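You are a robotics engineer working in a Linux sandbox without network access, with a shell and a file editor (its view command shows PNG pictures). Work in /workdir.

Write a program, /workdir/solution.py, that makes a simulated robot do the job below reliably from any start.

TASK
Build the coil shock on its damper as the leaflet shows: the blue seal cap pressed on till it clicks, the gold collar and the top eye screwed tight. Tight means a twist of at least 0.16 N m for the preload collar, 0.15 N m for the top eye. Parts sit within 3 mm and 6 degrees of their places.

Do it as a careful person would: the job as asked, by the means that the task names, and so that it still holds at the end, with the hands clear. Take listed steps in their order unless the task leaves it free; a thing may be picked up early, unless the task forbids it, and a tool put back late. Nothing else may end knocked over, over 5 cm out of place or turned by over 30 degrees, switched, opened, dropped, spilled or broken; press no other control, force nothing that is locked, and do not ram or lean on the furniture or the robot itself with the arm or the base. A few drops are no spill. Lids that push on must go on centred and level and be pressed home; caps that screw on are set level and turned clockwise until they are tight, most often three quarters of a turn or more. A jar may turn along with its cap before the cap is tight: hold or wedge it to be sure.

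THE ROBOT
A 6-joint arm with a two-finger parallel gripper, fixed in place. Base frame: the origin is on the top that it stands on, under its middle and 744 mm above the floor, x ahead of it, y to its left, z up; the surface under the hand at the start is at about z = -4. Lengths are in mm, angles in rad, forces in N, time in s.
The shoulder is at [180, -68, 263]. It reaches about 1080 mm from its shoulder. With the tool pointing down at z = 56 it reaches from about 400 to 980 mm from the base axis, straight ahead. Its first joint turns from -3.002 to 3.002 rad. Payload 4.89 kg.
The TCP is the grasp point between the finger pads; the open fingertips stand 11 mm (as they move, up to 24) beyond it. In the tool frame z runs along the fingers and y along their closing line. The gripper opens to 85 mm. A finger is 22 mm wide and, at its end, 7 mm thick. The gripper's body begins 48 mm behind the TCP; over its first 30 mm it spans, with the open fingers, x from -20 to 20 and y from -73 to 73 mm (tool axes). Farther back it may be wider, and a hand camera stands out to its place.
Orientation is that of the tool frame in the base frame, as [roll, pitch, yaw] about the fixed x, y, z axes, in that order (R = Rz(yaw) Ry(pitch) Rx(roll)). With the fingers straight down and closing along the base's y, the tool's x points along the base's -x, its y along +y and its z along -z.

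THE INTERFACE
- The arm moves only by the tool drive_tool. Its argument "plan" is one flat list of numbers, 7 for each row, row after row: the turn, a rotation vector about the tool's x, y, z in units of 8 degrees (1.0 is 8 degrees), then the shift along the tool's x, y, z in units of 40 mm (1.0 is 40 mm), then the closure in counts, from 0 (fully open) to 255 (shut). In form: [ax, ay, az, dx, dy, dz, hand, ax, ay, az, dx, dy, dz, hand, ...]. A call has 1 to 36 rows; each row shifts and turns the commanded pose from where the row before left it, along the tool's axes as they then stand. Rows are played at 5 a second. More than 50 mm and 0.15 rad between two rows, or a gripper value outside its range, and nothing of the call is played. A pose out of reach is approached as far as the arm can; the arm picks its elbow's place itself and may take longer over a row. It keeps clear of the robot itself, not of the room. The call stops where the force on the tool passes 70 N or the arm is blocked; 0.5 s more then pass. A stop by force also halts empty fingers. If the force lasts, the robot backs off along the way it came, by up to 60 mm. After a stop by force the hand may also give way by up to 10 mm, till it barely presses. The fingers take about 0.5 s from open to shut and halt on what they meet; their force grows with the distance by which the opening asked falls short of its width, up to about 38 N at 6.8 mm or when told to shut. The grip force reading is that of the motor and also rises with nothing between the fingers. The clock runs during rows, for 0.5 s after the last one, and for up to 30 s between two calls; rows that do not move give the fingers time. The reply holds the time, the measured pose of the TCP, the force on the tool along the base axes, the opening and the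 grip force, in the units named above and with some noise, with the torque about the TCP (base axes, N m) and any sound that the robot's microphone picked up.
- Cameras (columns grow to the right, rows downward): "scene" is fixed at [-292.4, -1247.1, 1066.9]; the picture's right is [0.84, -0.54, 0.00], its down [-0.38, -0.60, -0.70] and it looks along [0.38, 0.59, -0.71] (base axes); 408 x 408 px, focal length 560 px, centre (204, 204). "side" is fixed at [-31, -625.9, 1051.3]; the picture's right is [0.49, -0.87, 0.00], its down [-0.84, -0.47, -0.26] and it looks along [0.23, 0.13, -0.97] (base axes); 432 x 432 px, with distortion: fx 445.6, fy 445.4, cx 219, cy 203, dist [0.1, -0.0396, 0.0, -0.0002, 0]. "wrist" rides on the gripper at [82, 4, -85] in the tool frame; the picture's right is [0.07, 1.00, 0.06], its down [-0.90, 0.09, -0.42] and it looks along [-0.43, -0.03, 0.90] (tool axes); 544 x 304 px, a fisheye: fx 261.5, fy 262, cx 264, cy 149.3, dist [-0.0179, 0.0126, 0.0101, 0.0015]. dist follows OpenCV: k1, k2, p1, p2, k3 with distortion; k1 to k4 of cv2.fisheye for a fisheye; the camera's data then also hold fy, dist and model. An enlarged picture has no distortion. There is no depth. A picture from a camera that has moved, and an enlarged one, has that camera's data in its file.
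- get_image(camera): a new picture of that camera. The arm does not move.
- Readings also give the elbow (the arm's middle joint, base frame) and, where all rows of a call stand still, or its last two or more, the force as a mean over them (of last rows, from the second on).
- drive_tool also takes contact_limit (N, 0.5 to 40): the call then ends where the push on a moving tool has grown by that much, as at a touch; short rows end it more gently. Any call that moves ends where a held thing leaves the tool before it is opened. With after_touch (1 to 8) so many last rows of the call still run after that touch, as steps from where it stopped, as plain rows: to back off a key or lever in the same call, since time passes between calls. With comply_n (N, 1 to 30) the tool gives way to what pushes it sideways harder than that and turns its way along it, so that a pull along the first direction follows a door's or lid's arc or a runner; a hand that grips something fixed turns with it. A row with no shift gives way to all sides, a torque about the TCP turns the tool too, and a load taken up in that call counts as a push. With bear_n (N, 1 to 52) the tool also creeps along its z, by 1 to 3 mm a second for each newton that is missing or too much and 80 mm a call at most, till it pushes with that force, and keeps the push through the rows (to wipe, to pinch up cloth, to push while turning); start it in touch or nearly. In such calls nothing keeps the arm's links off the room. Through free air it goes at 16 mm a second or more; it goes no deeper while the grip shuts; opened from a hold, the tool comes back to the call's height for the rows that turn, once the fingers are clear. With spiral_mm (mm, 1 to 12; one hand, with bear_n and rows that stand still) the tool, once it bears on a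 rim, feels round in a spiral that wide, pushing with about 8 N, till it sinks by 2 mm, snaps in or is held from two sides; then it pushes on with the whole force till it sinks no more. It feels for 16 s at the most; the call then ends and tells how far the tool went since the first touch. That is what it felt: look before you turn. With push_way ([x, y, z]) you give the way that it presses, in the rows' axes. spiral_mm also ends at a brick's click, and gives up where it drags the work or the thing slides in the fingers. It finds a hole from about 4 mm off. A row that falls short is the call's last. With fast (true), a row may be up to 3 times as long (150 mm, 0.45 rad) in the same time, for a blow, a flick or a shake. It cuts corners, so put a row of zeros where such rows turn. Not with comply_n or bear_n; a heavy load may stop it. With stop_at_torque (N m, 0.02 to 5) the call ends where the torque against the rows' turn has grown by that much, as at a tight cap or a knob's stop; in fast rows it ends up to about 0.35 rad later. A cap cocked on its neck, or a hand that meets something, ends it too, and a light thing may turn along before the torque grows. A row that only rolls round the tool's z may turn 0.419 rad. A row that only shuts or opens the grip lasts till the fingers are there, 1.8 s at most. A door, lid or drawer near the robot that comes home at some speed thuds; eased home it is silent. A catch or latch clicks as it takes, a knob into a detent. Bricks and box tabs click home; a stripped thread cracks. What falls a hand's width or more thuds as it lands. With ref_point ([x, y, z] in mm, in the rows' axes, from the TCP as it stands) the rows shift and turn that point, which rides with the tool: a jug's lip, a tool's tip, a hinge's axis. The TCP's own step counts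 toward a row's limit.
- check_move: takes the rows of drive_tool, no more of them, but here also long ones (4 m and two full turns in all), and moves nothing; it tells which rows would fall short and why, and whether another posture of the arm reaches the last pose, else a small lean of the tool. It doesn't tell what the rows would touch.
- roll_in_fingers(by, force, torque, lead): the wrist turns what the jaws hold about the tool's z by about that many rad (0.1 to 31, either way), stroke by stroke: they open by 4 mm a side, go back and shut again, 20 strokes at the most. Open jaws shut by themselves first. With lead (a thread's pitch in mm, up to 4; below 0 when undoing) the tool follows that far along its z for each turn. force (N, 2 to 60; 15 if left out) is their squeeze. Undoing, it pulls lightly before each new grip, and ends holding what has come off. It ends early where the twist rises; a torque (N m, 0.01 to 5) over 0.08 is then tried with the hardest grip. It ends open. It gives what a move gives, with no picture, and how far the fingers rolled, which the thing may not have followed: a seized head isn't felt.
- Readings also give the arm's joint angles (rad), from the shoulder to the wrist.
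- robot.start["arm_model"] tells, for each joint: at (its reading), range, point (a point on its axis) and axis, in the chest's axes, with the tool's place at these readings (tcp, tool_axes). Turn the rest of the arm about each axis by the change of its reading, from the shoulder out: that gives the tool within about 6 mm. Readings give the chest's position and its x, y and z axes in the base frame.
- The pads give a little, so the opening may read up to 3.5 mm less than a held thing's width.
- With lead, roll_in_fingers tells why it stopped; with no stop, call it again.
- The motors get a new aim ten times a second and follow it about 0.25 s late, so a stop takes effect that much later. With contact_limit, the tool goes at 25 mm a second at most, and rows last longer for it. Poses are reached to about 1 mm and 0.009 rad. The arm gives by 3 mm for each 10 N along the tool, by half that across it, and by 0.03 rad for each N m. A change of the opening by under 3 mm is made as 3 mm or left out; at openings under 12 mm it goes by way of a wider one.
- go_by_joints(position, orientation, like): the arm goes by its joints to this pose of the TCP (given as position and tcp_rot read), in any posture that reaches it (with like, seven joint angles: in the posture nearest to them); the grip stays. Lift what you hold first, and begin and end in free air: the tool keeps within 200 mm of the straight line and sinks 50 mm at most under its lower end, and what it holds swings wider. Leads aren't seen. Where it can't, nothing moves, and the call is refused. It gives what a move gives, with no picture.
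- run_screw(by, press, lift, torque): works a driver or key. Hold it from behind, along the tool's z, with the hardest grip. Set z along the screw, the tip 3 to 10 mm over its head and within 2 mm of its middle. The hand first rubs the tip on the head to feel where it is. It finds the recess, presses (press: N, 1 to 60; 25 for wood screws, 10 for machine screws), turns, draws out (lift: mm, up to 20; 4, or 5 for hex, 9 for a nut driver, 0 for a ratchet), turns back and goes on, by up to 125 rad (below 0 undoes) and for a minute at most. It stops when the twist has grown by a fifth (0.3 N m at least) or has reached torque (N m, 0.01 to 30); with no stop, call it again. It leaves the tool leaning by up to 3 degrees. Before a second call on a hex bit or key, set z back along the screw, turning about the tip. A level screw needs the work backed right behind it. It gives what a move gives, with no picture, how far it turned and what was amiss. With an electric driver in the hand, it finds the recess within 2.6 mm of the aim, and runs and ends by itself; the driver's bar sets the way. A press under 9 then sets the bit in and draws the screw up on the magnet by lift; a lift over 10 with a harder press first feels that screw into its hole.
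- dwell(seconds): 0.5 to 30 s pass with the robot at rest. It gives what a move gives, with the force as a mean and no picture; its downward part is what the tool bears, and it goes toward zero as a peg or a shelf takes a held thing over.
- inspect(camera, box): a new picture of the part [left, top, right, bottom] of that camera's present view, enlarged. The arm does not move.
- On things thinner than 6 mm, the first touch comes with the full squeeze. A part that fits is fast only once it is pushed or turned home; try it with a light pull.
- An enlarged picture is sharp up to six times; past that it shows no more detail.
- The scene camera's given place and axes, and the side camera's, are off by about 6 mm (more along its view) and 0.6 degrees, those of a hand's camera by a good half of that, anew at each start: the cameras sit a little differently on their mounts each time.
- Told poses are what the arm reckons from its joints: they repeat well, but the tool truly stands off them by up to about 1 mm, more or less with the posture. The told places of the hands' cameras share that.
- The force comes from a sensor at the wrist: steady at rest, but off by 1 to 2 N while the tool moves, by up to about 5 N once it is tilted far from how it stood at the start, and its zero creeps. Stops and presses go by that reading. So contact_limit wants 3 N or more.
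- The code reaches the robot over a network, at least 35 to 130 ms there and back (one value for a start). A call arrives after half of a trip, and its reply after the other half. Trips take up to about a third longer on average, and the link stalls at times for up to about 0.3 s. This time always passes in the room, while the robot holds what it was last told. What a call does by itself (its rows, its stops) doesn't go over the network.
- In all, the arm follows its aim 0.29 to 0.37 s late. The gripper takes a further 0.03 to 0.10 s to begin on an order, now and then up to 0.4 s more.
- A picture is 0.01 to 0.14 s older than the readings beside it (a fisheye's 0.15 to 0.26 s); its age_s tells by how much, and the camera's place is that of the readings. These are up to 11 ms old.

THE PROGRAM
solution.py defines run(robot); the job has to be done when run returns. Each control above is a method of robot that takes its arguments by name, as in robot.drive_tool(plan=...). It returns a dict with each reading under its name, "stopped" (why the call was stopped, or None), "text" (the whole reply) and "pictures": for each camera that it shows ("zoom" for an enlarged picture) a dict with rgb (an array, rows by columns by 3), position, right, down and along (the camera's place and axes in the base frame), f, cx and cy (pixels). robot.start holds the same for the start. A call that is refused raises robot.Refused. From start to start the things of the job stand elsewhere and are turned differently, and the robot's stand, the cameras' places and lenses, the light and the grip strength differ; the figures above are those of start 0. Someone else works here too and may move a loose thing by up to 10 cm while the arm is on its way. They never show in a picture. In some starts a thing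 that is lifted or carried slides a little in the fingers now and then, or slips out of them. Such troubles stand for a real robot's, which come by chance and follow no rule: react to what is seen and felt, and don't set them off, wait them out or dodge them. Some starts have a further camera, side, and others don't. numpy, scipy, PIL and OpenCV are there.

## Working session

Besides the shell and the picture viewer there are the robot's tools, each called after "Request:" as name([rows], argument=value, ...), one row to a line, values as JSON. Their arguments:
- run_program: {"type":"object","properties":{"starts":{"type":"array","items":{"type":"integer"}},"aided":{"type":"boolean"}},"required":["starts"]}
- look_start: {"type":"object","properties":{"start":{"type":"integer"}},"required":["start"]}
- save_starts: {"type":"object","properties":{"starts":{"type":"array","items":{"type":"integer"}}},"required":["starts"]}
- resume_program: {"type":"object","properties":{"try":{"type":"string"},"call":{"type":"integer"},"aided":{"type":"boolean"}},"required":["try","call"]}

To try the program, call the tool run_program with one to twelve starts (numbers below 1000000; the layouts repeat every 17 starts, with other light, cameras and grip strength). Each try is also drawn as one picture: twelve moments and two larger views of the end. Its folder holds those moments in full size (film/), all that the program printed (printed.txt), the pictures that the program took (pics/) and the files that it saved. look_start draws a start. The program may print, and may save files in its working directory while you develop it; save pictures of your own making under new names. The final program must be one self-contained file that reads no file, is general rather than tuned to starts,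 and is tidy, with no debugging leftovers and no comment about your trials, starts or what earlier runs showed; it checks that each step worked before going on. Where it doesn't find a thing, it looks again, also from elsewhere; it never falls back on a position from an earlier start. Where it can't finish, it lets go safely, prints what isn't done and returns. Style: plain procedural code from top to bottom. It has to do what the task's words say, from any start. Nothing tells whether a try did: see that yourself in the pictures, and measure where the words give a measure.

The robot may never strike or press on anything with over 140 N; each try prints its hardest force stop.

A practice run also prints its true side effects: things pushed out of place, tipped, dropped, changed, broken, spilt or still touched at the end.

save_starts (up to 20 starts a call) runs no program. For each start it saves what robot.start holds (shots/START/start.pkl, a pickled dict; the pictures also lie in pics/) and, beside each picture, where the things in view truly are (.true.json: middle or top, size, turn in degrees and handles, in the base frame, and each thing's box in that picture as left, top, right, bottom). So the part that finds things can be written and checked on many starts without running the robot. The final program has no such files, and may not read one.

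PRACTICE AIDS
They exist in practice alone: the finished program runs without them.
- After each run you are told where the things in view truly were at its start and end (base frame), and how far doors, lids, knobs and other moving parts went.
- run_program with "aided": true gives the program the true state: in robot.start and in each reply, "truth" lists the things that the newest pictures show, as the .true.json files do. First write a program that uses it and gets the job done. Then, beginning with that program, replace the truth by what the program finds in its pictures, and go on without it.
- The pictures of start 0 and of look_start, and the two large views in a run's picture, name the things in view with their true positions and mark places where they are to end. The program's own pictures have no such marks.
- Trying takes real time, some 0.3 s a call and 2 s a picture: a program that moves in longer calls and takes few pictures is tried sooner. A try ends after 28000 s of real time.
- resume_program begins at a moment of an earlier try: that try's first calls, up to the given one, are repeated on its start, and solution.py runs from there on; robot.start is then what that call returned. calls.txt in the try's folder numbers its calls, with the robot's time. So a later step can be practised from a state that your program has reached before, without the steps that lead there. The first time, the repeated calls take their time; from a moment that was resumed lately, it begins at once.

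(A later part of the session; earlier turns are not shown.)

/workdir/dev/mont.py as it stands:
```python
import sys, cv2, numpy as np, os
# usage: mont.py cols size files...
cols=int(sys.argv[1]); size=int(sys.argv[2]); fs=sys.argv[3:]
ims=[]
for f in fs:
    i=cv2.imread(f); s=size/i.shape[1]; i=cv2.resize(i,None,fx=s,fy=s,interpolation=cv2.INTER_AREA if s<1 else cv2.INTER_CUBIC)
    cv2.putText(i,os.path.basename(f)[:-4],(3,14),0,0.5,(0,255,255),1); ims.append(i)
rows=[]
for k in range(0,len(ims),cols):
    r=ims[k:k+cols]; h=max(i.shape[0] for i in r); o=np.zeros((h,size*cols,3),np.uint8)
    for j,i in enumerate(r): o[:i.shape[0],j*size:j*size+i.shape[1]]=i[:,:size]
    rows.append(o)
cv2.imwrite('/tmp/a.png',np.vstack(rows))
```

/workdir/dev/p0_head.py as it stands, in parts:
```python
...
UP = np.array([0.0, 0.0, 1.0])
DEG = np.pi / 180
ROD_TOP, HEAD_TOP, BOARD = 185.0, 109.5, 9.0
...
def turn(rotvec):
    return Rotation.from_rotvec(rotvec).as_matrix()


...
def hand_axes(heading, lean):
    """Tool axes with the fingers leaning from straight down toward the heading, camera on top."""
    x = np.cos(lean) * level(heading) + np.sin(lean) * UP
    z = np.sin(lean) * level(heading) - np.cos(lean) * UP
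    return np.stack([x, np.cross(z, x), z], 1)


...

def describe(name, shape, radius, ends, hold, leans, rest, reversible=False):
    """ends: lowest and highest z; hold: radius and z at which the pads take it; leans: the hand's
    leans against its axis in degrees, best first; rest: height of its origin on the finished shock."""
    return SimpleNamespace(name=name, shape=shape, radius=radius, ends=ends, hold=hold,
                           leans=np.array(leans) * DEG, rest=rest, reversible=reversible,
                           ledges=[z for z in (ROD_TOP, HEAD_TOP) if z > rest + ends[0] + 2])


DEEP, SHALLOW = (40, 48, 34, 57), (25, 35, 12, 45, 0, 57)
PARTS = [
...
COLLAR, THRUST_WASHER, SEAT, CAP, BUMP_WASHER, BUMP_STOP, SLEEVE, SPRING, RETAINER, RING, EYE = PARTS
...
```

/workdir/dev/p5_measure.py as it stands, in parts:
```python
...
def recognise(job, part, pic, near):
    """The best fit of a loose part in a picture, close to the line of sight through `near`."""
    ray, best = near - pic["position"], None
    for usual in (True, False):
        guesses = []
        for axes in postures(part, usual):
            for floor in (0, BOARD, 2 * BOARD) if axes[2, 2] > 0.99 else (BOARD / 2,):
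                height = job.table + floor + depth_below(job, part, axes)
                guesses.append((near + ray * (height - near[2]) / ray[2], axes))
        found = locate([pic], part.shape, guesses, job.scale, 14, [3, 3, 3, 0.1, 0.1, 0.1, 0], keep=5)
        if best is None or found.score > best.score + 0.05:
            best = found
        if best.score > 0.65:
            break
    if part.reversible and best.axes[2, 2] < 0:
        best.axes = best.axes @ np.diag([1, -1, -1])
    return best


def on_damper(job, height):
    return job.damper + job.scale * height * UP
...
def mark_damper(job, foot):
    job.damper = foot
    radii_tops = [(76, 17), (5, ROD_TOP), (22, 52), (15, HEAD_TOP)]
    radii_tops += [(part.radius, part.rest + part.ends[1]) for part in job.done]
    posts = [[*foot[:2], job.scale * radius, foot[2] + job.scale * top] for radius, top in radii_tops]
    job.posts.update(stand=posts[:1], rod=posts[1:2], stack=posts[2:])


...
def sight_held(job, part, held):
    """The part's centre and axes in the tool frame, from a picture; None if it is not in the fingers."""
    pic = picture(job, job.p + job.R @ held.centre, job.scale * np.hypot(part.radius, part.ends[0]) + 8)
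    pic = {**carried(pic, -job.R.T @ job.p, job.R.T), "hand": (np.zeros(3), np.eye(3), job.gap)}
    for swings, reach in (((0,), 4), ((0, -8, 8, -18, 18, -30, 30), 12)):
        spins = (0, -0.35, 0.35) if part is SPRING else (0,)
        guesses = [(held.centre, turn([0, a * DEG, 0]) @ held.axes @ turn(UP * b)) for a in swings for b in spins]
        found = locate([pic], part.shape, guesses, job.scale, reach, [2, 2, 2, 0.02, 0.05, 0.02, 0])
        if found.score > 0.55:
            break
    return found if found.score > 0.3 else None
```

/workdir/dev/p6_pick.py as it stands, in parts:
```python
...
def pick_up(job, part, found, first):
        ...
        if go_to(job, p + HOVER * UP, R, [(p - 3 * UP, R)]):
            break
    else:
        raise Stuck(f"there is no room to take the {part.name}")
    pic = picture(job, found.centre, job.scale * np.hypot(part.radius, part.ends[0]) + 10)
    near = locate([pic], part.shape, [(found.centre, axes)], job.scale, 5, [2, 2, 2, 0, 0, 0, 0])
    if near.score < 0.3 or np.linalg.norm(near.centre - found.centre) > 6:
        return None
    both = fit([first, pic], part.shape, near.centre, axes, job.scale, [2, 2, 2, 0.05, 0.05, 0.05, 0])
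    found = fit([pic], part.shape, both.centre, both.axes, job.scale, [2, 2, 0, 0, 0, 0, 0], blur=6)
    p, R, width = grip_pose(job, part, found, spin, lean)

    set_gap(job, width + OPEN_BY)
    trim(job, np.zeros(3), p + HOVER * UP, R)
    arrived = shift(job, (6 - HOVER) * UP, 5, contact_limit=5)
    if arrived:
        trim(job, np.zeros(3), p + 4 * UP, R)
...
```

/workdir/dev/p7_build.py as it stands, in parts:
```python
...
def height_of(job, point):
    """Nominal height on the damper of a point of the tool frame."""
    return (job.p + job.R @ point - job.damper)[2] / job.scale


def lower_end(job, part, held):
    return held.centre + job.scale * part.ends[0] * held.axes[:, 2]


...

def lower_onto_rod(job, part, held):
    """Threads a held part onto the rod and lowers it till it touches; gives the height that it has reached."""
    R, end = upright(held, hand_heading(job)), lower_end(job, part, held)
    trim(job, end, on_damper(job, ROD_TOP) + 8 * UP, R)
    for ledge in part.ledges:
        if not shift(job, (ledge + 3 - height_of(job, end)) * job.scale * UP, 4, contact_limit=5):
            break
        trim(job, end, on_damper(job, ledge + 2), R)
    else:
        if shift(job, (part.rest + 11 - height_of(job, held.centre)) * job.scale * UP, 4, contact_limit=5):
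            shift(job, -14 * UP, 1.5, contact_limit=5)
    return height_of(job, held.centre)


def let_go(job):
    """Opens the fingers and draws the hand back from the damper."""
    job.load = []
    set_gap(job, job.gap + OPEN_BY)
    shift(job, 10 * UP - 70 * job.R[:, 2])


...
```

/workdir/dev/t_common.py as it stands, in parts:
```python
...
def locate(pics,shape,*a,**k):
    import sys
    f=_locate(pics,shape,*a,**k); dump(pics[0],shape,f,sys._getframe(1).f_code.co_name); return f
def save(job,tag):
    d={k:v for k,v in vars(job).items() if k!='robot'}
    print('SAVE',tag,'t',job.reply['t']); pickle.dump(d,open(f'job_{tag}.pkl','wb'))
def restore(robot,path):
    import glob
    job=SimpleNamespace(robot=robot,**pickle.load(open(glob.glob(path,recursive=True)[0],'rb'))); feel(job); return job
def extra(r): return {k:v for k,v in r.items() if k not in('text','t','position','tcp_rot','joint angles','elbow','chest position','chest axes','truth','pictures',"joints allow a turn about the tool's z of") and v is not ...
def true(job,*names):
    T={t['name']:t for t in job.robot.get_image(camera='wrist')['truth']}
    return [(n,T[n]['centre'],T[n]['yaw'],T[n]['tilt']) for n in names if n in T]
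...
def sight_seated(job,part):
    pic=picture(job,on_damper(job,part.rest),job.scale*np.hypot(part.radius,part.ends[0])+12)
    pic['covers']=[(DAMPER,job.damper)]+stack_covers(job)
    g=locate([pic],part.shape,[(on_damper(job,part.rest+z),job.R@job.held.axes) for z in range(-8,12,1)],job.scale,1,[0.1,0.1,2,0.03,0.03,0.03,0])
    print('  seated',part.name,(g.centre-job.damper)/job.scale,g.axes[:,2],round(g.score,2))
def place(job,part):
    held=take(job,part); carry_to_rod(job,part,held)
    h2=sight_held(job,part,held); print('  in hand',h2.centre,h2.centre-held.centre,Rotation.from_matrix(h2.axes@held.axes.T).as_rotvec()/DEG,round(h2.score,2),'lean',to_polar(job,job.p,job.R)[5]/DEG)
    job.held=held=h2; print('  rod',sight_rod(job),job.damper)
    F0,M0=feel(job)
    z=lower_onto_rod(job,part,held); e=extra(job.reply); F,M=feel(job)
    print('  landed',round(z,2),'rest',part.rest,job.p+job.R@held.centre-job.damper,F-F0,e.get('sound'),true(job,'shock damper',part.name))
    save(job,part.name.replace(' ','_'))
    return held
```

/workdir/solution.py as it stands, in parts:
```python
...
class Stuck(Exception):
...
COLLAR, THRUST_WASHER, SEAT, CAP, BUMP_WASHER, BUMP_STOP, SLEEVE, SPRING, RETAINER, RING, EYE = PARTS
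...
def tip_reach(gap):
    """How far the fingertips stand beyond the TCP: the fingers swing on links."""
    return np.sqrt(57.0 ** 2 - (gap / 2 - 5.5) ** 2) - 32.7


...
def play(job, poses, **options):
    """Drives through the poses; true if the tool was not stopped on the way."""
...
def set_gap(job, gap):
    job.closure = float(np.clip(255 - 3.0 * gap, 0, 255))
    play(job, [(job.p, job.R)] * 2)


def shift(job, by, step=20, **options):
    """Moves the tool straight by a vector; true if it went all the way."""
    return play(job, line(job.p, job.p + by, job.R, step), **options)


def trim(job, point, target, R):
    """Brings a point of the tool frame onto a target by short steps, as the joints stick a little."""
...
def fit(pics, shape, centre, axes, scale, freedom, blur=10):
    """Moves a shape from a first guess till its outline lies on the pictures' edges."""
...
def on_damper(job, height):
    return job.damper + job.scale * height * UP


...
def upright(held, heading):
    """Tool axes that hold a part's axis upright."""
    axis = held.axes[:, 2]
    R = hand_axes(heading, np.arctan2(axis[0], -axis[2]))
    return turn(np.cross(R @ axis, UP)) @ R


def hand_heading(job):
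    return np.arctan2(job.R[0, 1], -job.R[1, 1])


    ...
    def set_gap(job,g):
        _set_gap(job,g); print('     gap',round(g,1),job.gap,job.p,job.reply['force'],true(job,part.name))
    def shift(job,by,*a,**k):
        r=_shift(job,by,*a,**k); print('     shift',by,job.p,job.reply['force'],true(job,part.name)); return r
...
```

Request:
resume_program(try="017_start0", call=255, aided=true)

```text
start 0: the program ran to its end; ended at 547 s after 152 calls; force stops 0; side effects: none; picture: runs/020_start0/film.png
truly, at the start (base frame, mm): shock damper middle [215.0, -451.0, 89.0], turned 175.0 degrees; thrust washer middle [354.0, -357.0, 17.0], turned -104.0 degrees; spring seat middle [311.0, -749.0, 17.0], turned -48.0 degrees; bump washer middle [145.0, -740.0, 17.0], turned 99.0 degrees; bump stop middle [396.0, -422.0, 9.0], turned 38.0 degrees; dust sleeve middle [303.0, -620.0, 36.0], turned 52.0 degrees; coil spring middle [292.0, -231.0, 45.0], turned -177.0 degrees; spring retainer middle [300.0, -347.0, 9.0], turned -177.0 degrees; rebound ring middle [219.0, -275.0, 9.0], turned -123.0 degrees; preload collar middle [248.0, -620.0, 10.0], turned 1.0 degrees; seal cap middle [109.0, -730.0, 10.0], turned -2.0 degrees; top eye middle [166.0, -622.0, 14.0], turned 29.0 degrees
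truly, at the end (base frame, mm): shock damper middle [214.0, -446.0, 89.0], turned 171.0 degrees; spring seat middle [214.0, -447.0, 81.0], turned 6.0 degrees; bump washer middle [145.0, -740.0, 17.0], turned 99.0 degrees; bump stop middle [396.0, -422.0, 9.0], turned 38.0 degrees; dust sleeve middle [303.0, -620.0, 36.0], turned 52.0 degrees; coil spring middle [292.0, -231.0, 45.0], turned -177.0 degrees; spring retainer middle [300.0, -347.0, 9.0], turned -177.0 degrees; rebound ring middle [219.0, -276.0, 9.0], turned -133.0 degrees; preload collar middle [214.0, -446.0, 69.0], turned -147.0 degrees; seal cap middle [109.0, -731.0, 10.0], turned -2.0 degrees; top eye middle [165.0, -622.0, 14.0], turned 29.0 degrees; spring board middle [280.0, -298.0, 8.0], turned -98.0 degrees; wiping cloth middle [322.0, -6.0, 16.0], its own corners [[355.0, 18.0, -3.0], [390.0, -60.0, -3.0], [243.0, -59.0, -3.0], [290.0, 121.0, -3.0]], 29% lying open; shock leaflet middle [567.0, -488.0, 129.0], turned -102.0 degrees; collar board middle [233.0, -697.0, 8.0], turned -93.0 degrees
    83. ] [-0.6, -2.3, 0.7] [('rebound ring', [219.0, -275.0, 9.0], -123.0, 0)]
     shift [ -0.  -0. -44.] [ 221.9 -281.3   35.7] [-0.4, -2.6, 1.2] [('rebound ring', [219.0, -275.0, 9.0], -123.0, 0)]
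     shift [-0.   -0.   -4.49] [ 221.8 -281.4   30.3] [-0.5, -2.7, 0.8] [('rebound ring', [219.0, -275.0, 9.0], -123.0, 0)]
     gap 18.2 25.9 [ 221.8 -281.5   30.4] [-0.1, -2.5, 1.6] [('rebound ring', [218.0, -275.0, 9.0], -126.0, 0)]
     shift [ 0.  0. 12.] [ 221.8 -281.4   42.2] [-0.4, -2.7, 0.3] [('rebound ring', [218.0, -275.0, 21.0], -126.0, 0)]
     shift [ 0.  0. 38.] [ 221.6 -280.9   79.9] [-0.6, -2.6, 0.8] [('rebound ring', [218.0, -275.0, 59.0], -126.0, 0)]
  held [-8.19  0.   21.62] 25.9 36.8
  in hand [ 1.53  0.15 -2.76] [-0.14  0.39 -0.12] 0.71
rebound ring seen [ 217.57 -274.28    9.65] [ 0.03 -0.    1.  ] 0.69
     gap 40.2 38.9 [ 222.4 -285.    78.8] [0.3, -3.4, 1.1] [('rebound ring', [219.0, -275.0, 9.0], -127.0, 0)]
     shift [ -0.  -0. -44.] [ 222.3 -285.8   33.3] [0.1, -3.3, 1.2] [('rebound ring', [219.0, -275.0, 9.0], -127.0, 0)]
     shift [-0.  -0.  -4.1] [ 222.5 -285.    27.7] [-0.5, -2.4, 1.1] [('rebound ring', [219.0, -275.0, 9.0], -127.0, 0)]
     gap 18.2 25.5 [ 222.5 -285.1   27.8] [-0.2, -2.6, 1.3] [('rebound ring', [218.0, -275.0, 9.0], -131.0, 0)]
     shift [ 0.  0. 12.] [ 222.6 -285.3   39.4] [-0.7, -3.0, 0.4] [('rebound ring', [218.0, -275.0, 21.0], -131.0, 0)]
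     shift [ 0.  0. 38.] [ 222.5 -285.6   77.3] [-0.6, -3.2, 0.4] [('rebound ring', [218.0, -276.0, 59.0], -131.0, 0)]
  held [-9.29  0.   20.11] 25.5 37.4
  in hand [ 1.07  0.13 -2.31] [-0.43 -0.01 -0.61] 0.64
rebound ring seen [ 217.24 -275.7     9.45] [ 0.02 -0.01  1.  ] 0.71
     gap 40.2 38.9 [ 219.  -278.3   82.2] [-0.2, -1.4, 0.3] [('rebound ring', [219.0, -276.0, 9.0], -131.0, 0)]
     shift [ -0.  -0. -44.] [ 218.9 -278.4   36.2] [-0.4, -1.2, 0.4] [('rebound ring', [219.0, -276.0, 9.0], -131.0, 0)]
     shift [-0.   -0.   -4.26] [ 218.8 -278.7   30.6] [-0.6, -1.6, 0.9] [('rebound ring', [219.0, -276.0, 9.0], -131.0, 0)]
     gap 18.2 26.6 [ 218.9 -278.7   31. ] [-0.9, -2.1, 1.0] [('rebound ring', [218.0, -276.0, 9.0], -132.0, 0)]
     shift [ 0.  0. 12.] [ 218.8 -278.4   42.7] [-0.3, -1.9, -0.2] [('rebound ring', [218.0, -276.0, 21.0], -132.0, 1)]
     shift [ 0.  0. 38.] [ 218.8 -278.1   80.7] [-0.2, -1.5, -0.1] [('rebound ring', [218.0, -276.0, 59.0], -132.0, 1)]
  held [-5.08 -0.   22.11] 26.6 36.5
  in hand [ 0.97 -0.   -2.34] [-0.12  0.02 -0.04] 0.64
```

```bash
cd /workdir && cat runs/020_start0/printed.txt | cut -c1-220
```

```text
seal cap seen [ 107.88 -729.52    9.35] [-0.01 -0.01  1.  ] 0.86
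     gap 39.8 40.0 [ 114.6 -733.3   80.9] [0.2, -2.7, 0.1] [('seal cap', [109.0, -730.0, 10.0], -2.0, 0)]
     shift [ -0.  -0. -44.] [ 116.3 -734.8   36.9] [-0.5, -2.6, 1.2] [('seal cap', [109.0, -730.0, 10.0], -2.0, 0)]
     shift [-0.   -0.   -4.03] [ 115.3 -734.4   30.9] [-0.2, -2.7, 1.6] [('seal cap', [109.0, -730.0, 10.0], -2.0, 0)]
     gap 17.8 27.8 [ 115.4 -734.5   31. ] [-0.1, -2.6, 1.8] [('seal cap', [108.0, -731.0, 10.0], -2.0, 0)]
     shift [ 0.  0. 12.] [ 115.4 -734.7   43. ] [0.0, -3.2, 0.2] [('seal cap', [108.0, -731.0, 22.0], -2.0, 0)]
     shift [ 0.  0. 38.] [ 115.4 -734.5   81.3] [-0.1, -2.9, 0.6] [('seal cap', [108.0, -731.0, 60.0], -2.0, 0)]
  held [-7.95  0.   20.94] 27.8 32.8
  in hand [ 0.03 -0.08 -0.04] [-0.47 -1.12 -0.4 ] 0.86
seal cap seen [ 107.42 -731.35    8.96] [-0.01  0.01  1.  ] 0.88
     gap 39.8 40.3 [  96.2 -729.5   77.5] [1.2, 0.7, -1.6] [('seal cap', [108.0, -731.0, 10.0], -1.0, 0)]
     shift [ -0.  -0. -44.] [  96.2 -728.    34. ] [1.2, 0.9, -1.6] [('seal cap', [108.0, -731.0, 10.0], -1.0, 0)]
     shift [-0.   -0.   -4.24] [  95.9 -728.4   27.1] [1.0, 0.3, -1.1] [('seal cap', [108.0, -731.0, 10.0], -1.0, 0)]
     gap 17.8 27.4 [  95.8 -728.3   27.5] [0.3, 0.3, -0.1] [('seal cap', [108.0, -731.0, 10.0], -1.0, 0)]
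     shift [ 0.  0. 12.] [  96.4 -728.9   38.7] [1.1, 0.5, -1.5] [('seal cap', [109.0, -731.0, 21.0], -1.0, 0)]
     shift [ 0.  0. 38.] [  96.3 -728.7   77.3] [1.6, -0.2, -1.5] [('seal cap', [109.0, -731.0, 60.0], -1.0, 0)]
  held [-7.89 -0.   20.38] 27.4 33.2
  in hand [ 0.44 -0.03 -0.63] [0.56 1.06 0.77] 0.83
rebound ring seen [ 219.14 -273.87   11.25] [-0.01 -0.01  1.  ] 0.7
     gap 40.2 40.3 [ 222.8 -281.    83. ] [-0.6, -2.3, 0.7] [('rebound ring', [219.0, -275.0, 9.0], -123.0, 0)]
     shift [ -0.  -0. -44.] [ 221.9 -281.3   35.7] [-0.4, -2.6, 1.2] [('rebound ring', [219.0, -275.0, 9.0], -123.0, 0)]
     shift [-0.   -0.   -4.49] [ 221.8 -281.4   30.3] [-0.5, -2.7, 0.8] [('rebound ring', [219.0, -275.0, 9.0], -123.0, 0)]
     gap 18.2 25.9 [ 221.8 -281.5   30.4] [-0.1, -2.5, 1.6] [('rebound ring', [218.0, -275.0, 9.0], -126.0, 0)]
     shift [ 0.  0. 12.] [ 221.8 -281.4   42.2] [-0.4, -2.7, 0.3] [('rebound ring', [218.0, -275.0, 21.0], -126.0, 0)]
     shift [ 0.  0. 38.] [ 221.6 -280.9   79.9] [-0.6, -2.6, 0.8] [('rebound ring', [218.0, -275.0, 59.0], -126.0, 0)]
  held [-8.19  0.   21.62] 25.9 36.8
  in hand [ 1.53  0.15 -2.76] [-0.14  0.39 -0.12] 0.71
rebound ring seen [ 217.57 -274.28    9.65] [ 0.03 -0.    1.  ] 0.69
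     gap 40.2 38.9 [ 222.4 -285.    78.8] [0.3, -3.4, 1.1] [('rebound ring', [219.0, -275.0, 9.0], -127.0, 0)]
     shift [ -0.  -0. -44.] [ 222.3 -285.8   33.3] [0.1, -3.3, 1.2] [('rebound ring', [219.0, -275.0, 9.0], -127.0, 0)]
     shift [-0.  -0.  -4.1] [ 222.5 -285.    27.7] [-0.5, -2.4, 1.1] [('rebound ring', [219.0, -275.0, 9.0], -127.0, 0)]
     gap 18.2 25.5 [ 222.5 -285.1   27.8] [-0.2, -2.6, 1.3] [('rebound ring', [218.0, -275.0, 9.0], -131.0, 0)]
     shift [ 0.  0. 12.] [ 222.6 -285.3   39.4] [-0.7, -3.0, 0.4] [('rebound ring', [218.0, -275.0, 21.0], -131.0, 0)]
     shift [ 0.  0. 38.] [ 222.5 -285.6   77.3] [-0.6, -3.2, 0.4] [('rebound ring', [218.0, -276.0, 59.0], -131.0, 0)]
  held [-9.29  0.   20.11] 25.5 37.4
  in hand [ 1.07  0.13 -2.31] [-0.43 -0.01 -0.61] 0.64
rebound ring seen [ 217.24 -275.7     9.45] [ 0.02 -0.01  1.  ] 0.71
     gap 40.2 38.9 [ 219.  -278.3   82.2] [-0.2, -1.4, 0.3] [('rebound ring', [219.0, -276.0, 9.0], -131.0, 0)]
     shift [ -0.  -0. -44.] [ 218.9 -278.4   36.2] [-0.4, -1.2, 0.4] [('rebound ring', [219.0, -276.0, 9.0], -131.0, 0)]
     shift [-0.   -0.   -4.26] [ 218.8 -278.7   30.6] [-0.6, -1.6, 0.9] [('rebound ring', [219.0, -276.0, 9.0], -131.0, 0)]
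     gap 18.2 26.6 [ 218.9 -278.7   31. ] [-0.9, -2.1, 1.0] [('rebound ring', [218.0, -276.0, 9.0], -132.0, 0)]
     shift [ 0.  0. 12.] [ 218.8 -278.4   42.7] [-0.3, -1.9, -0.2] [('rebound ring', [218.0, -276.0, 21.0], -132.0, 1)]
     shift [ 0.  0. 38.] [ 218.8 -278.1   80.7] [-0.2, -1.5, -0.1] [('rebound ring', [218.0, -276.0, 59.0], -132.0, 1)]
  held [-5.08 -0.   22.11] 26.6 36.5
  in hand [ 0.97 -0.   -2.34] [-0.12  0.02 -0.04] 0.64
```

```bash
cd /workdir && cat > dev/t_b.py <<'EOF'
def run(robot):
    part=CAP
    job=restore(robot,'/workdir/runs/017_start0/**/job_%s.pkl'%part.name.replace(' ','_'))
    print(true(job,part.name))
    held=job.held; R=upright(held,hand_heading(job))
    def w(): return job.p+job.R@held.centre-job.damper
    for z in (200,193,188,184,182,180,175,166,161,155):
        trim(job,held.centre,on_damper(job,z),R); print(w(),job.reply['force'],true(job,part.name))
EOF
cat dev/p[0-9]_*.py dev/t_common.py dev/t_b.py > solution.py
```

```text
(no output)
```

Request:
resume_program(try="017_start0", call=275, aided=true)

```text
start 0: the program ran to its end; ended at 440 s after 34 calls; force stops 0; side effects: sh wiper is still touched; picture: runs/021_start0/film.png
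truly, at the start (base frame, mm): shock damper middle [215.0, -451.0, 89.0], turned 175.0 degrees; thrust washer middle [354.0, -357.0, 17.0], turned -104.0 degrees; spring seat middle [311.0, -749.0, 17.0], turned -48.0 degrees; bump washer middle [145.0, -740.0, 17.0], turned 99.0 degrees; bump stop middle [396.0, -422.0, 9.0], turned 38.0 degrees; dust sleeve middle [303.0, -620.0, 36.0], turned 52.0 degrees; coil spring middle [292.0, -231.0, 45.0], turned -177.0 degrees; spring retainer middle [300.0, -347.0, 9.0], turned -177.0 degrees; rebound ring middle [219.0, -275.0, 9.0], turned -123.0 degrees; preload collar middle [248.0, -620.0, 10.0], turned 1.0 degrees; seal cap middle [109.0, -730.0, 10.0], turned -2.0 degrees; top eye middle [166.0, -622.0, 14.0], turned 29.0 degrees
truly, at the end (base frame, mm): shock damper middle [214.0, -446.0, 89.0], turned 171.0 degrees; spring seat middle [214.0, -447.0, 81.0], turned 6.0 degrees; bump washer middle [145.0, -740.0, 17.0], turned 99.0 degrees; bump stop middle [396.0, -422.0, 9.0], turned 38.0 degrees; dust sleeve middle [303.0, -620.0, 36.0], turned 52.0 degrees; coil spring middle [292.0, -231.0, 45.0], turned -177.0 degrees; spring retainer middle [300.0, -347.0, 9.0], turned -177.0 degrees; rebound ring middle [219.0, -275.0, 9.0], turned -123.0 degrees; preload collar middle [214.0, -446.0, 69.0], turned -147.0 degrees; seal cap middle [214.0, -447.0, 151.0], turned -52.0 degrees; top eye middle [165.0, -622.0, 14.0], turned 29.0 degrees; spring board middle [281.0, -298.0, 8.0], turned -98.0 degrees; collar board middle [233.0, -697.0, 8.0], turned -93.0 degrees; shock leaflet middle [567.0, -488.0, 129.0], turned -102.0 degrees
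[('seal cap', [225.0, -477.0, 200.0], -52.0, 5)]
[  0.11  -0.14 200.61] [0.1, -2.8, 0.2] [('seal cap', [214.0, -447.0, 197.0], -52.0, 7)]
[  0.01  -0.24 193.21] [-0.8, -2.4, 0.7] [('seal cap', [214.0, -447.0, 190.0], -52.0, 7)]
[  0.01  -0.14 187.81] [-0.6, -1.7, 0.5] [('seal cap', [214.0, -447.0, 184.0], -52.0, 7)]
[ -0.19  -0.14 183.91] [0.3, -2.2, 0.4] [('seal cap', [214.0, -447.0, 180.0], -52.0, 7)]
[ -0.19  -0.34 182.71] [-0.3, -2.1, 0.8] [('seal cap', [214.0, -447.0, 179.0], -52.0, 7)]
[ -0.19   0.46 180.01] [0.2, -2.7, 1.1] [('seal cap', [214.0, -446.0, 176.0], -52.0, 7)]
[ -0.09  -0.14 175.21] [-0.1, -2.5, 0.8] [('seal cap', [214.0, -447.0, 172.0], -52.0, 7)]
[ -0.19  -0.34 166.31] [-0.4, -2.4, 0.9] [('seal cap', [214.0, -447.0, 163.0], -52.0, 7)]
[  0.13   0.07 161.41] [-0.5, -1.7, 1.1] [('seal cap', [214.0, -447.0, 158.0], -52.0, 7)]
[  0.11  -0.04 154.91] [-0.3, -2.0, 0.3] [('seal cap', [214.0, -447.0, 151.0], -52.0, 7)]
```

```bash
cd /workdir && python3 - <<'EOF'
s=open('dev/p5_measure.py').read()
s=s.replace('''        best.axes = best.axes @ np.diag([1, -1, -1])
    return best
''','''        best.axes = best.axes @ np.diag([1, -1, -1])
    if best.axes[2, 2] > np.cos(6 * DEG):
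        best.axes = turn(np.cross(best.axes[:, 2], UP)) @ best.axes
    return best
''')
s=s[:s.index("    for swings, reach in")]+'''    found = locate([pic], part.shape, [(held.centre, held.axes)], job.scale, 3, [1, 1, 1, 0, 0, 0, 0])
    for swings, reach in (((-5, 0, 5), 3), ((0, -9, 9, -18, 18, -30, 30), 12)):
        spins = (0, -0.35, 0.35) if part is SPRING else (0,)
        guesses = [(held.centre, turn([0, a * DEG, 0]) @ held.axes @ turn(UP * b)) for a in swings for b in spins]
        shifted = locate([pic], part.shape, guesses, job.scale, reach, [1, 1, 1, 0.02, 0.05, 0.02, 0])
        if shifted.score > found.score + 0.04:
            found = shifted
        if found.score > 0.55:
            break
    return found if found.score > 0.3 else None
'''
open('dev/p5_measure.py','w').write(s)
s=open('dev/p6_pick.py').read()
s=s.replace("    both = fit([first, pic], part.shape, near.centre, axes, job.scale, [2, 2, 2, 0.05, 0.05, 0.05, 0])","    sway = 0.05 if axes[2, 2] < 0.999 else 0\n    both = fit([first, pic], part.shape, near.centre, axes, job.scale, [2, 2, 2, sway, sway, sway, 0])")
open('dev/p6_pick.py','w').write(s)
s=open('dev/p0_head.py').read()
s=s.replace("DEEP, SHALLOW = (40, 48, 34, 57), (25, 35, 12, 45, 0, 57)","DEEP, SHALLOW = (54, 47, 40, 34), (22, 12, 32, 54, 44, 0)")
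open('dev/p0_head.py','w').write(s)

s=open('dev/p7_build.py').read()
a=s.index('def lower_onto_rod'); b=s.index('def let_go')
s=s[:a]+'''def sink(job, point, height, step, limit=3):
    """Lowers a point of the tool frame to a nominal height; false if the tool touched something first."""
    drop = (height_of(job, point) - height) * job.scale
    return drop < 0 or shift(job, -drop * UP, step, contact_limit=limit)


def lower_onto_rod(job, part, held):
    """Threads a held part onto the rod and lowers it over each ledge; true if it has got to its seat."""
    R, end = upright(held, hand_heading(job)), lower_end(job, part, held)
    seat = part.rest + part.ends[0]
    trim(job, end, on_damper(job, ROD_TOP + 8), R)
    for ledge in (*part.ledges, seat + 2):
        if height_of(job, end) > ledge + 2 and sink(job, end, ledge + 4, 4, 5):
            trim(job, end, on_damper(job, ledge + 2.5), R)
        for attempt in range(3):
            if sink(job, end, ledge - 4, 0.6) or height_of(job, end) < seat + 4.5:
                break
            print('    caught',ledge,job.p+job.R@end-job.damper)
            play(job, [(job.p, job.R)] * 2, bear_n=4 + 2 * attempt, spiral_mm=2 + attempt, push_way=(-UP @ job.R).tolist())
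            print('    spiral',job.p+job.R@end-job.damper,extra(job.reply))
        else:
            return False
    return height_of(job, end) < seat + 4.5


def press_home(job, part, forces):
    """Presses on top of a part with a fingertip each side of the rod; true if it clicked."""
    gap = job.scale * 2 * part.shape.pieces[0][0][-1][0] + 3
    corner, top = np.array([-11, 0, tip_reach(gap)]), part.rest + part.ends[1]
    set_gap(job, gap + 16)
    R = hand_axes(hand_heading(job), 40 * DEG)
    trim(job, corner, on_damper(job, top + 20) - 30 * R[:, 2], R)
    trim(job, corner, on_damper(job, top + 10), R)
    set_gap(job, gap)
    sink(job, corner, top - 3, 1)
    print('   touch',job.p+job.R@corner-job.damper,job.gap,extra(job.reply))
    for force in forces:
        play(job, [(job.p, job.R)] * 4, bear_n=force, push_way=(-UP @ job.R).tolist())
        print('   press',force,job.p+job.R@corner-job.damper,extra(job.reply),true(job,part.name,'shock damper'))
        if "click" in job.reply["text"]:
            break
    clicked = "click" in job.reply["text"]
    shift(job, 25 * UP, 5)
    return clicked


'''+s[b:]
open('dev/p7_build.py','w').write(s)
s=open('dev/p0_head.py').read()
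s=s.replace("leans, rest, reversible=False):","leans, rest, ledges, reversible=False):").replace("ledges=[z for z in (ROD_TOP, HEAD_TOP) if z > rest + ends[0] + 2])","ledges=ledges)")
for a,b in (("72.7,","72.7, [102],"),("79.1,","79.1, [102],"),("84.5)","84.5, [102])"),("108.5)","108.5, [157])"),("114.5,","114.5, [163.6],"),("124.4)","124.4, [185, 163.6])"),("119,","119, [132, 113.5],"),("123,","123, [150],"),("163)","163, [185])"),("172,","172, [185],"),("200)","200, [])")):
    assert s.count(a)==1,a; s=s.replace(a,b)
open('dev/p0_head.py','w').write(s)
s=open('dev/t_common.py').read()
s=s.replace("z=lower_onto_rod(job,part,held); e=","print('  ',true(job,part.name)); ok=lower_onto_rod(job,part,held); z=height_of(job,held.centre); e=").replace("'  landed',round","'  landed',ok,round")
open('dev/t_common.py','w').write(s)
open('dev/t_b.py','w').write('''
def run(robot):
    job=restore(robot,'/workdir/runs/017_start0/**/job_seal_cap.pkl')
    job.load=[]; mark_damper(job,job.damper)
    print(press_home(job,CAP,(10,18,26,34,42,50))); let_go(job); sight_seated(job,CAP); job.done.append(CAP)
    for part in (BUMP_WASHER,BUMP_STOP,SLEEVE,SPRING,RETAINER,RING):
        place(job,part); let_go(job); sight_seated(job,part); job.done.append(part); mark_damper(job,job.damper)
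        print(true(job,'shock damper',part.name))
    save(job,'end')
''')
EOF
cat dev/p[0-9]_*.py dev/t_common.py dev/t_b.py > solution.py; tail -1 runs/017_start0/calls.txt
```

```text
285 423.5 s get_image
```

Request:
resume_program(try="017_start0", call=285, aided=true)

```text
start 0: the program ran to its end; ended at 812 s after 297 calls; force stops 0; side effects: none; picture: runs/022_start0/film.png
truly, at the start (base frame, mm): shock damper middle [215.0, -451.0, 89.0], turned 175.0 degrees; thrust washer middle [354.0, -357.0, 17.0], turned -104.0 degrees; spring seat middle [311.0, -749.0, 17.0], turned -48.0 degrees; bump washer middle [145.0, -740.0, 17.0], turned 99.0 degrees; bump stop middle [396.0, -422.0, 9.0], turned 38.0 degrees; dust sleeve middle [303.0, -620.0, 36.0], turned 52.0 degrees; coil spring middle [292.0, -231.0, 45.0], turned -177.0 degrees; spring retainer middle [300.0, -347.0, 9.0], turned -177.0 degrees; rebound ring middle [219.0, -275.0, 9.0], turned -123.0 degrees; preload collar middle [248.0, -620.0, 10.0], turned 1.0 degrees; seal cap middle [109.0, -730.0, 10.0], turned -2.0 degrees; top eye middle [166.0, -622.0, 14.0], turned 29.0 degrees
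truly, at the end (base frame, mm): shock damper middle [214.0, -446.0, 89.0], turned 171.0 degrees; spring seat middle [214.0, -446.0, 81.0], turned 7.0 degrees; bump washer middle [214.0, -446.0, 111.0], turned 55.0 degrees; bump stop middle [214.0, -446.0, 121.0], turned -120.0 degrees; dust sleeve middle [214.0, -446.0, 116.0], turned 43.0 degrees; coil spring middle [214.0, -446.0, 120.0], turned 157.0 degrees; spring retainer middle [214.0, -446.0, 160.0], turned 168.0 degrees; rebound ring middle [214.0, -446.0, 169.0], turned -137.0 degrees; preload collar middle [214.0, -446.0, 69.0], turned -147.0 degrees; top eye middle [165.0, -622.0, 14.0], turned 29.0 degrees; spring board middle [281.0, -298.0, 8.0], turned -98.0 degrees; collar board middle [233.0, -697.0, 8.0], turned -93.0 degrees; shock leaflet middle [567.0, -488.0, 129.0], turned -102.0 degrees
2': 'it sank and bears again, or is held from two sides; the commanded pose is now the measured one'}
  landed True 119.8 rest 119 [  0.06   0.17 119.8 ] [-0.3  0.4  0.9] None [('shock damper', [214.0, -446.0, 89.0], 171.0, 0), ('dust sleeve', [214.0, -446.0, 116.0], 43.0, 0)]
SAVE dust_sleeve t 653.2
  seated dust sleeve [ -0.49   0.6  121.13] [ 0.   -0.01  1.  ] 0.91
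[('shock damper', [214.0, -446.0, 89.0], 171.0, 0), ('dust sleeve', [214.0, -446.0, 116.0], 43.0, 0)]
coil spring seen [ 290.07 -230.65   43.96] [-0.  0.  1.] 0.81
  held [-7.7  0.  32.4] 46.6 31.4
  in hand [-8.29 -0.15 32.42] [-0.58 -0.15  0.02] [  8.06   0.44 -19.12] 0.76 lean 22.173773787482418
  rod True [ 213.12 -446.19   -3.34]
   [('coil spring', [227.0, -486.0, 235.0], 158.0, 0)]
  landed True 123.04 rest 123 [  0.03   0.45 122.83] [0.1 0.2 0.2] None [('shock damper', [214.0, -446.0, 89.0], 171.0, 0), ('coil spring', [214.0, -446.0, 120.0], 157.0, 1)]
SAVE coil_spring t 709.3
  seated coil spring [ -0.69  -0.04 121.04] [0.01 0.01 1.  ] 0.77
[('shock damper', [214.0, -446.0, 89.0], 171.0, 0), ('coil spring', [214.0, -446.0, 120.0], 157.0, 0)]
spring retainer seen [ 298.57 -346.44    8.72] [ 0. -0.  1.] 0.85
  held [-3.86  0.   21.22] 47.4 33.0
  in hand [-5.27 -0.09 23.22] [-1.41 -0.09  2.  ] [-0.14 -2.65 -0.06] 0.75 lean 22.121902481544947
  rod True [ 213.42 -446.25   -3.34]
   [('spring retainer', [226.0, -485.0, 200.0], 168.0, 0)]
  landed True 162.88 rest 163 [  0.12  -0.25 163.01] [ 5.4 -4.4 -2.5] None [('shock damper', [214.0, -446.0, 89.0], 171.0, 0), ('spring retainer', [214.0, -446.0, 162.0], 168.0, 2)]
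SAVE spring_retainer t 756.4
  seated spring retainer [ -0.08  -0.03 162.38] [-0.03  0.03  1.  ] 0.87
[('shock damper', [214.0, -446.0, 89.0], 171.0, 0), ('spring retainer', [214.0, -446.0, 160.0], 168.0, 0)]
rebound ring seen [ 218.5  -275.45   10.66] [-0. -0.  1.] 0.7
  held [-5.8  -0.   21.56] 25.9 37.3
  in hand [-5.59  0.05 20.26] [ 0.21  0.05 -1.31] [0. 0. 0.] 0.62 lean 21.883366976269066
  rod True [ 213.56 -446.08   -3.34]
   [('rebound ring', [224.0, -476.0, 201.0], -136.0, 0)]
  landed True 173.76 rest 172 [  0.04   0.04 173.76] [-1.1  0.8  0.4] None [('shock damper', [214.0, -446.0, 89.0], 171.0, 0), ('rebound ring', [214.0, -446.0, 169.0], -137.0, 0)]
SAVE rebound_ring t 808.4
  seated rebound ring [ -0.57   0.13 173.76] [0.02 0.   1.  ] 0.68
[('shock damper', [214.0, -446.0, 89.0], 171.0, 0), ('rebound ring', [214.0, -446.0, 169.0], -137.0, 0)]
SAVE end t 811.3
```

```bash
cd /workdir && cat runs/022_start0/printed.txt | cut -c1-330;  python3 dev/mont.py 8 240 runs/022_start0/fit*.jpg
```

```text
   touch [ -0.1   -0.73 114.29] 14.1 {'stopped': "stopped in row 13: the force on the tool changed by as much as was asked; the commanded pose now lies on the row's line, as far along as the tool got", 'force': [-0.4, -2.1, 1.3], 'torque': [0.13, -0.01, -0.14], 'finger_gap': 14.1, 'grasp_force': 0.1, 'stopped in row 13': "the fo
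   press 10 [ -0.01  -1.11 113.9 ] {'force': [-0.5, -1.7, 9.1], 'mean force': [-0.26, -1.53, 7.58], 'torque': [0.22, 0.0, -0.15], 'finger_gap': 14.1, 'grasp_force': 0.1} [('seal cap', [214.0, -446.0, 106.0], -61.0, 0), ('shock damper', [214.0, -446.0, 89.0], 171.0, 0)]
   press 18 [  0.29  -1.11 113.6 ] {'force': [-0.2, -2.4, 16.1], 'mean force': [-0.56, -2.28, 15.61], 'torque': [0.24, 0.04, -0.13], 'finger_gap': 14.1, 'grasp_force': 0.0} [('seal cap', [215.0, -446.0, 106.0], -61.0, 0), ('shock damper', [214.0, -446.0, 89.0], 171.0, 0)]
   press 26 [  0.1   -0.98 112.54] {'force': [-2.4, 0.0, 25.6], 'mean force': [-1.0, -1.08, 22.77], 'torque': [0.41, 0.13, -0.11], 'finger_gap': 14.1, 'grasp_force': 0.2, 'heard': 'snap'} [('seal cap', [214.0, -446.0, 105.0], -61.0, 0), ('shock damper', [214.0, -446.0, 89.0], 171.0, 0)]
   press 34 [ -0.1   -1.   112.37] {'force': [0.8, 1.2, 32.4], 'mean force': [-1.59, 1.47, 32.2], 'torque': [0.52, 0.09, -0.12], 'finger_gap': 14.1, 'grasp_force': 0.8} [('seal cap', [214.0, -446.0, 105.0], -61.0, 0), ('shock damper', [214.0, -446.0, 89.0], 171.0, 0)]
   press 42 [  0.04  -1.03 112.29] {'force': [-3.4, 2.0, 41.7], 'mean force': [-2.85, 1.96, 40.02], 'torque': [0.57, 0.15, -0.13], 'finger_gap': 14.1, 'grasp_force': 0.8} [('seal cap', [214.0, -446.0, 105.0], -61.0, 0), ('shock damper', [214.0, -446.0, 89.0], 171.0, 0)]
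   press 50 [  0.01  -0.99 112.3 ] {'force': [-1.2, 2.0, 48.0], 'mean force': [-2.92, 2.84, 48.14], 'torque': [0.61, 0.15, -0.12], 'finger_gap': 14.4, 'grasp_force': 1.5} [('seal cap', [214.0, -446.0, 105.0], -61.0, 0), ('shock damper', [214.0, -446.0, 89.0], 171.0, 0)]
False
  seated seal cap [ -0.1   -0.09 112.22] [ 0.01 -0.03  1.  ] 0.85
bump washer seen [ 144.67 -739.12   15.96] [-0. -0.  1.] 0.8
  held [-8.46 -0.   20.29] 24.4 32.4
  in hand [-7.57  0.02 18.8 ] [ 0.89  0.02 -1.49] [ 0.39 -4.74  0.59] 0.84 lean 54.1830144002268
  rod True [ 213.72 -446.41   -3.34]
   [('bump washer', [224.0, -475.0, 196.0], 57.0, 0)]
    caught 163.6 [  0.14  -0.08 166.16]
    spiral [  0.94  -0.68 120.36] {'force': [-0.1, -3.2, 1.0], 'mean force': [-0.03, -3.21, 1.45], 'torque': [0.06, 0.0, -0.21], 'finger_gap': 24.4, 'grasp_force': 31.2, 'the tool went since the first touch': [0.7, -0.7, -45.7]}
  landed True 118.53 rest 114.5 [  0.32  -0.61 118.63] [-0.2  0.3  0.6] None [('shock damper', [214.0, -446.0, 89.0], 171.0, 0), ('bump washer', [214.0, -446.0, 113.0], 56.0, 3)]
SAVE bump_washer t 511.4
  seated bump washer [ -1.01   0.37 113.68] [ 0.02 -0.01  1.  ] 0.87
[('shock damper', [214.0, -446.0, 89.0], 171.0, 0), ('bump washer', [214.0, -446.0, 111.0], 55.0, 0)]
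bump stop seen [ 395.15 -420.91    9.26] [ 0.13 -0.42  0.9 ] 0.81
  held [-6.28  0.   17.62] 20.7 20.3
  in hand [-7.63  0.58 19.72] [-1.35  0.58  2.1 ] [0. 0. 0.] 0.42 lean 54.35777478760214
  rod True [ 213.58 -446.71   -3.34]
   [('bump stop', [224.0, -475.0, 206.0], -120.0, 1)]
    caught 163.6 [  0.46   0.07 180.84]
    spiral [  0.83  -0.24 160.82] {'stopped': 'stopped in row 2: it sank and bears again, or is held from two sides; the commanded pose is now the measured one', 'force': [-0.2, -3.0, 1.5], 'mean force': [0.08, -2.59, 2.94], 'torque': [0.09, -0.01, -0.21], 'finger_gap': 25.5, 'grasp_force': 37.6, 'the tool went since the first t
    caught 163.6 [  0.83  -0.24 160.82]
    spiral [  0.51   1.57 112.25] {'force': [-0.8, -1.7, 7.9], 'mean force': [-0.29, -2.64, 3.68], 'torque': [0.11, -0.02, -0.2], 'finger_gap': 25.5, 'grasp_force': 38.6, 'the tool went since the first touch': [-0.5, 1.7, -48.6]}
  landed True 121.14 rest 124.4 [  0.5    1.43 121.14] [-0.5  1.1  7.2] None [('shock damper', [214.0, -446.0, 89.0], 171.0, 0), ('bump stop', [214.0, -446.0, 121.0], -120.0, 0)]
SAVE bump_stop t 582.9
  seated bump stop [ -0.21  -0.13 125.6 ] [ 0.01 -0.    1.  ] 0.74
[('shock damper', [214.0, -446.0, 89.0], 171.0, 0), ('bump stop', [214.0, -446.0, 121.0], -120.0, 0)]
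dust sleeve seen [ 302.1  -618.42   34.72] [ 0. -0.  1.] 0.9
  held [-4.99 -0.   29.5 ] 33.3 37.0
  in hand [-5.32  0.05 29.28] [-0.33  0.05 -0.22] [0. 0. 0.] 0.77 lean 21.902367240148283
  rod True [ 213.3  -446.08   -3.34]
   [('dust sleeve', [225.0, -480.0, 226.0], 43.0, 0)]
    caught 113.5 [ -0.75   0.67 113.99]
    spiral [ 0.16  0.5  89.1 ] {'stopped': 'stopped in row 2: it sank and bears again, or is held from two sides; the commanded pose is now the measured one', 'force': [-0.5, -1.4, 1.4], 'mean force': [-0.18, -1.5, 2.1], 'torque': [0.14, -0.01, -0.05], 'finger_gap': 33.3, 'grasp_force': 37.7, 'the tool went since the first touch
  landed True 119.8 rest 119 [  0.06   0.17 119.8 ] [-0.3  0.4  0.9] None [('shock damper', [214.0, -446.0, 89.0], 171.0, 0), ('dust sleeve', [214.0, -446.0, 116.0], 43.0, 0)]
SAVE dust_sleeve t 653.2
  seated dust sleeve [ -0.49   0.6  121.13] [ 0.   -0.01  1.  ] 0.91
[('shock damper', [214.0, -446.0, 89.0], 171.0, 0), ('dust sleeve', [214.0, -446.0, 116.0], 43.0, 0)]
coil spring seen [ 290.07 -230.65   43.96] [-0.  0.  1.] 0.81
  held [-7.7  0.  32.4] 46.6 31.4
  in hand [-8.29 -0.15 32.42] [-0.58 -0.15  0.02] [  8.06   0.44 -19.12] 0.76 lean 22.173773787482418
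  rod True [ 213.12 -446.19   -3.34]
   [('coil spring', [227.0, -486.0, 235.0], 158.0, 0)]
  landed True 123.04 rest 123 [  0.03   0.45 122.83] [0.1 0.2 0.2] None [('shock damper', [214.0, -446.0, 89.0], 171.0, 0), ('coil spring', [214.0, -446.0, 120.0], 157.0, 1)]
SAVE coil_spring t 709.3
  seated coil spring [ -0.69  -0.04 121.04] [0.01 0.01 1.  ] 0.77
[('shock damper', [214.0, -446.0, 89.0], 171.0, 0), ('coil spring', [214.0, -446.0, 120.0], 157.0, 0)]
spring retainer seen [ 298.57 -346.44    8.72] [ 0. -0.  1.] 0.85
  held [-3.86  0.   21.22] 47.4 33.0
  in hand [-5.27 -0.09 23.22] [-1.41 -0.09  2.  ] [-0.14 -2.65 -0.06] 0.75 lean 22.121902481544947
  rod True [ 213.42 -446.25   -3.34]
   [('spring retainer', [226.0, -485.0, 200.0], 168.0, 0)]
  landed True 162.88 rest 163 [  0.12  -0.25 163.01] [ 5.4 -4.4 -2.5] None [('shock damper', [214.0, -446.0, 89.0], 171.0, 0), ('spring retainer', [214.0, -446.0, 162.0], 168.0, 2)]
SAVE spring_retainer t 756.4
  seated spring retainer [ -0.08  -0.03 162.38] [-0.03  0.03  1.  ] 0.87
[('shock damper', [214.0, -446.0, 89.0], 171.0, 0), ('spring retainer', [214.0, -446.0, 160.0], 168.0, 0)]
rebound ring seen [ 218.5  -275.45   10.66] [-0. -0.  1.] 0.7
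  held [-5.8  -0.   21.56] 25.9 37.3
  in hand [-5.59  0.05 20.26] [ 0.21  0.05 -1.31] [0. 0. 0.] 0.62 lean 21.883366976269066
  rod True [ 213.56 -446.08   -3.34]
   [('rebound ring', [224.0, -476.0, 201.0], -136.0, 0)]
  landed True 173.76 rest 172 [  0.04   0.04 173.76] [-1.1  0.8  0.4] None [('shock damper', [214.0, -446.0, 89.0], 171.0, 0), ('rebound ring', [214.0, -446.0, 169.0], -137.0, 0)]
SAVE rebound_ring t 808.4
  seated rebound ring [ -0.57   0.13 173.76] [0.02 0.   1.  ] 0.68
[('shock damper', [214.0, -446.0, 89.0], 171.0, 0), ('rebound ring', [214.0, -446.0, 169.0], -137.0, 0)]
SAVE end t 811.3
```

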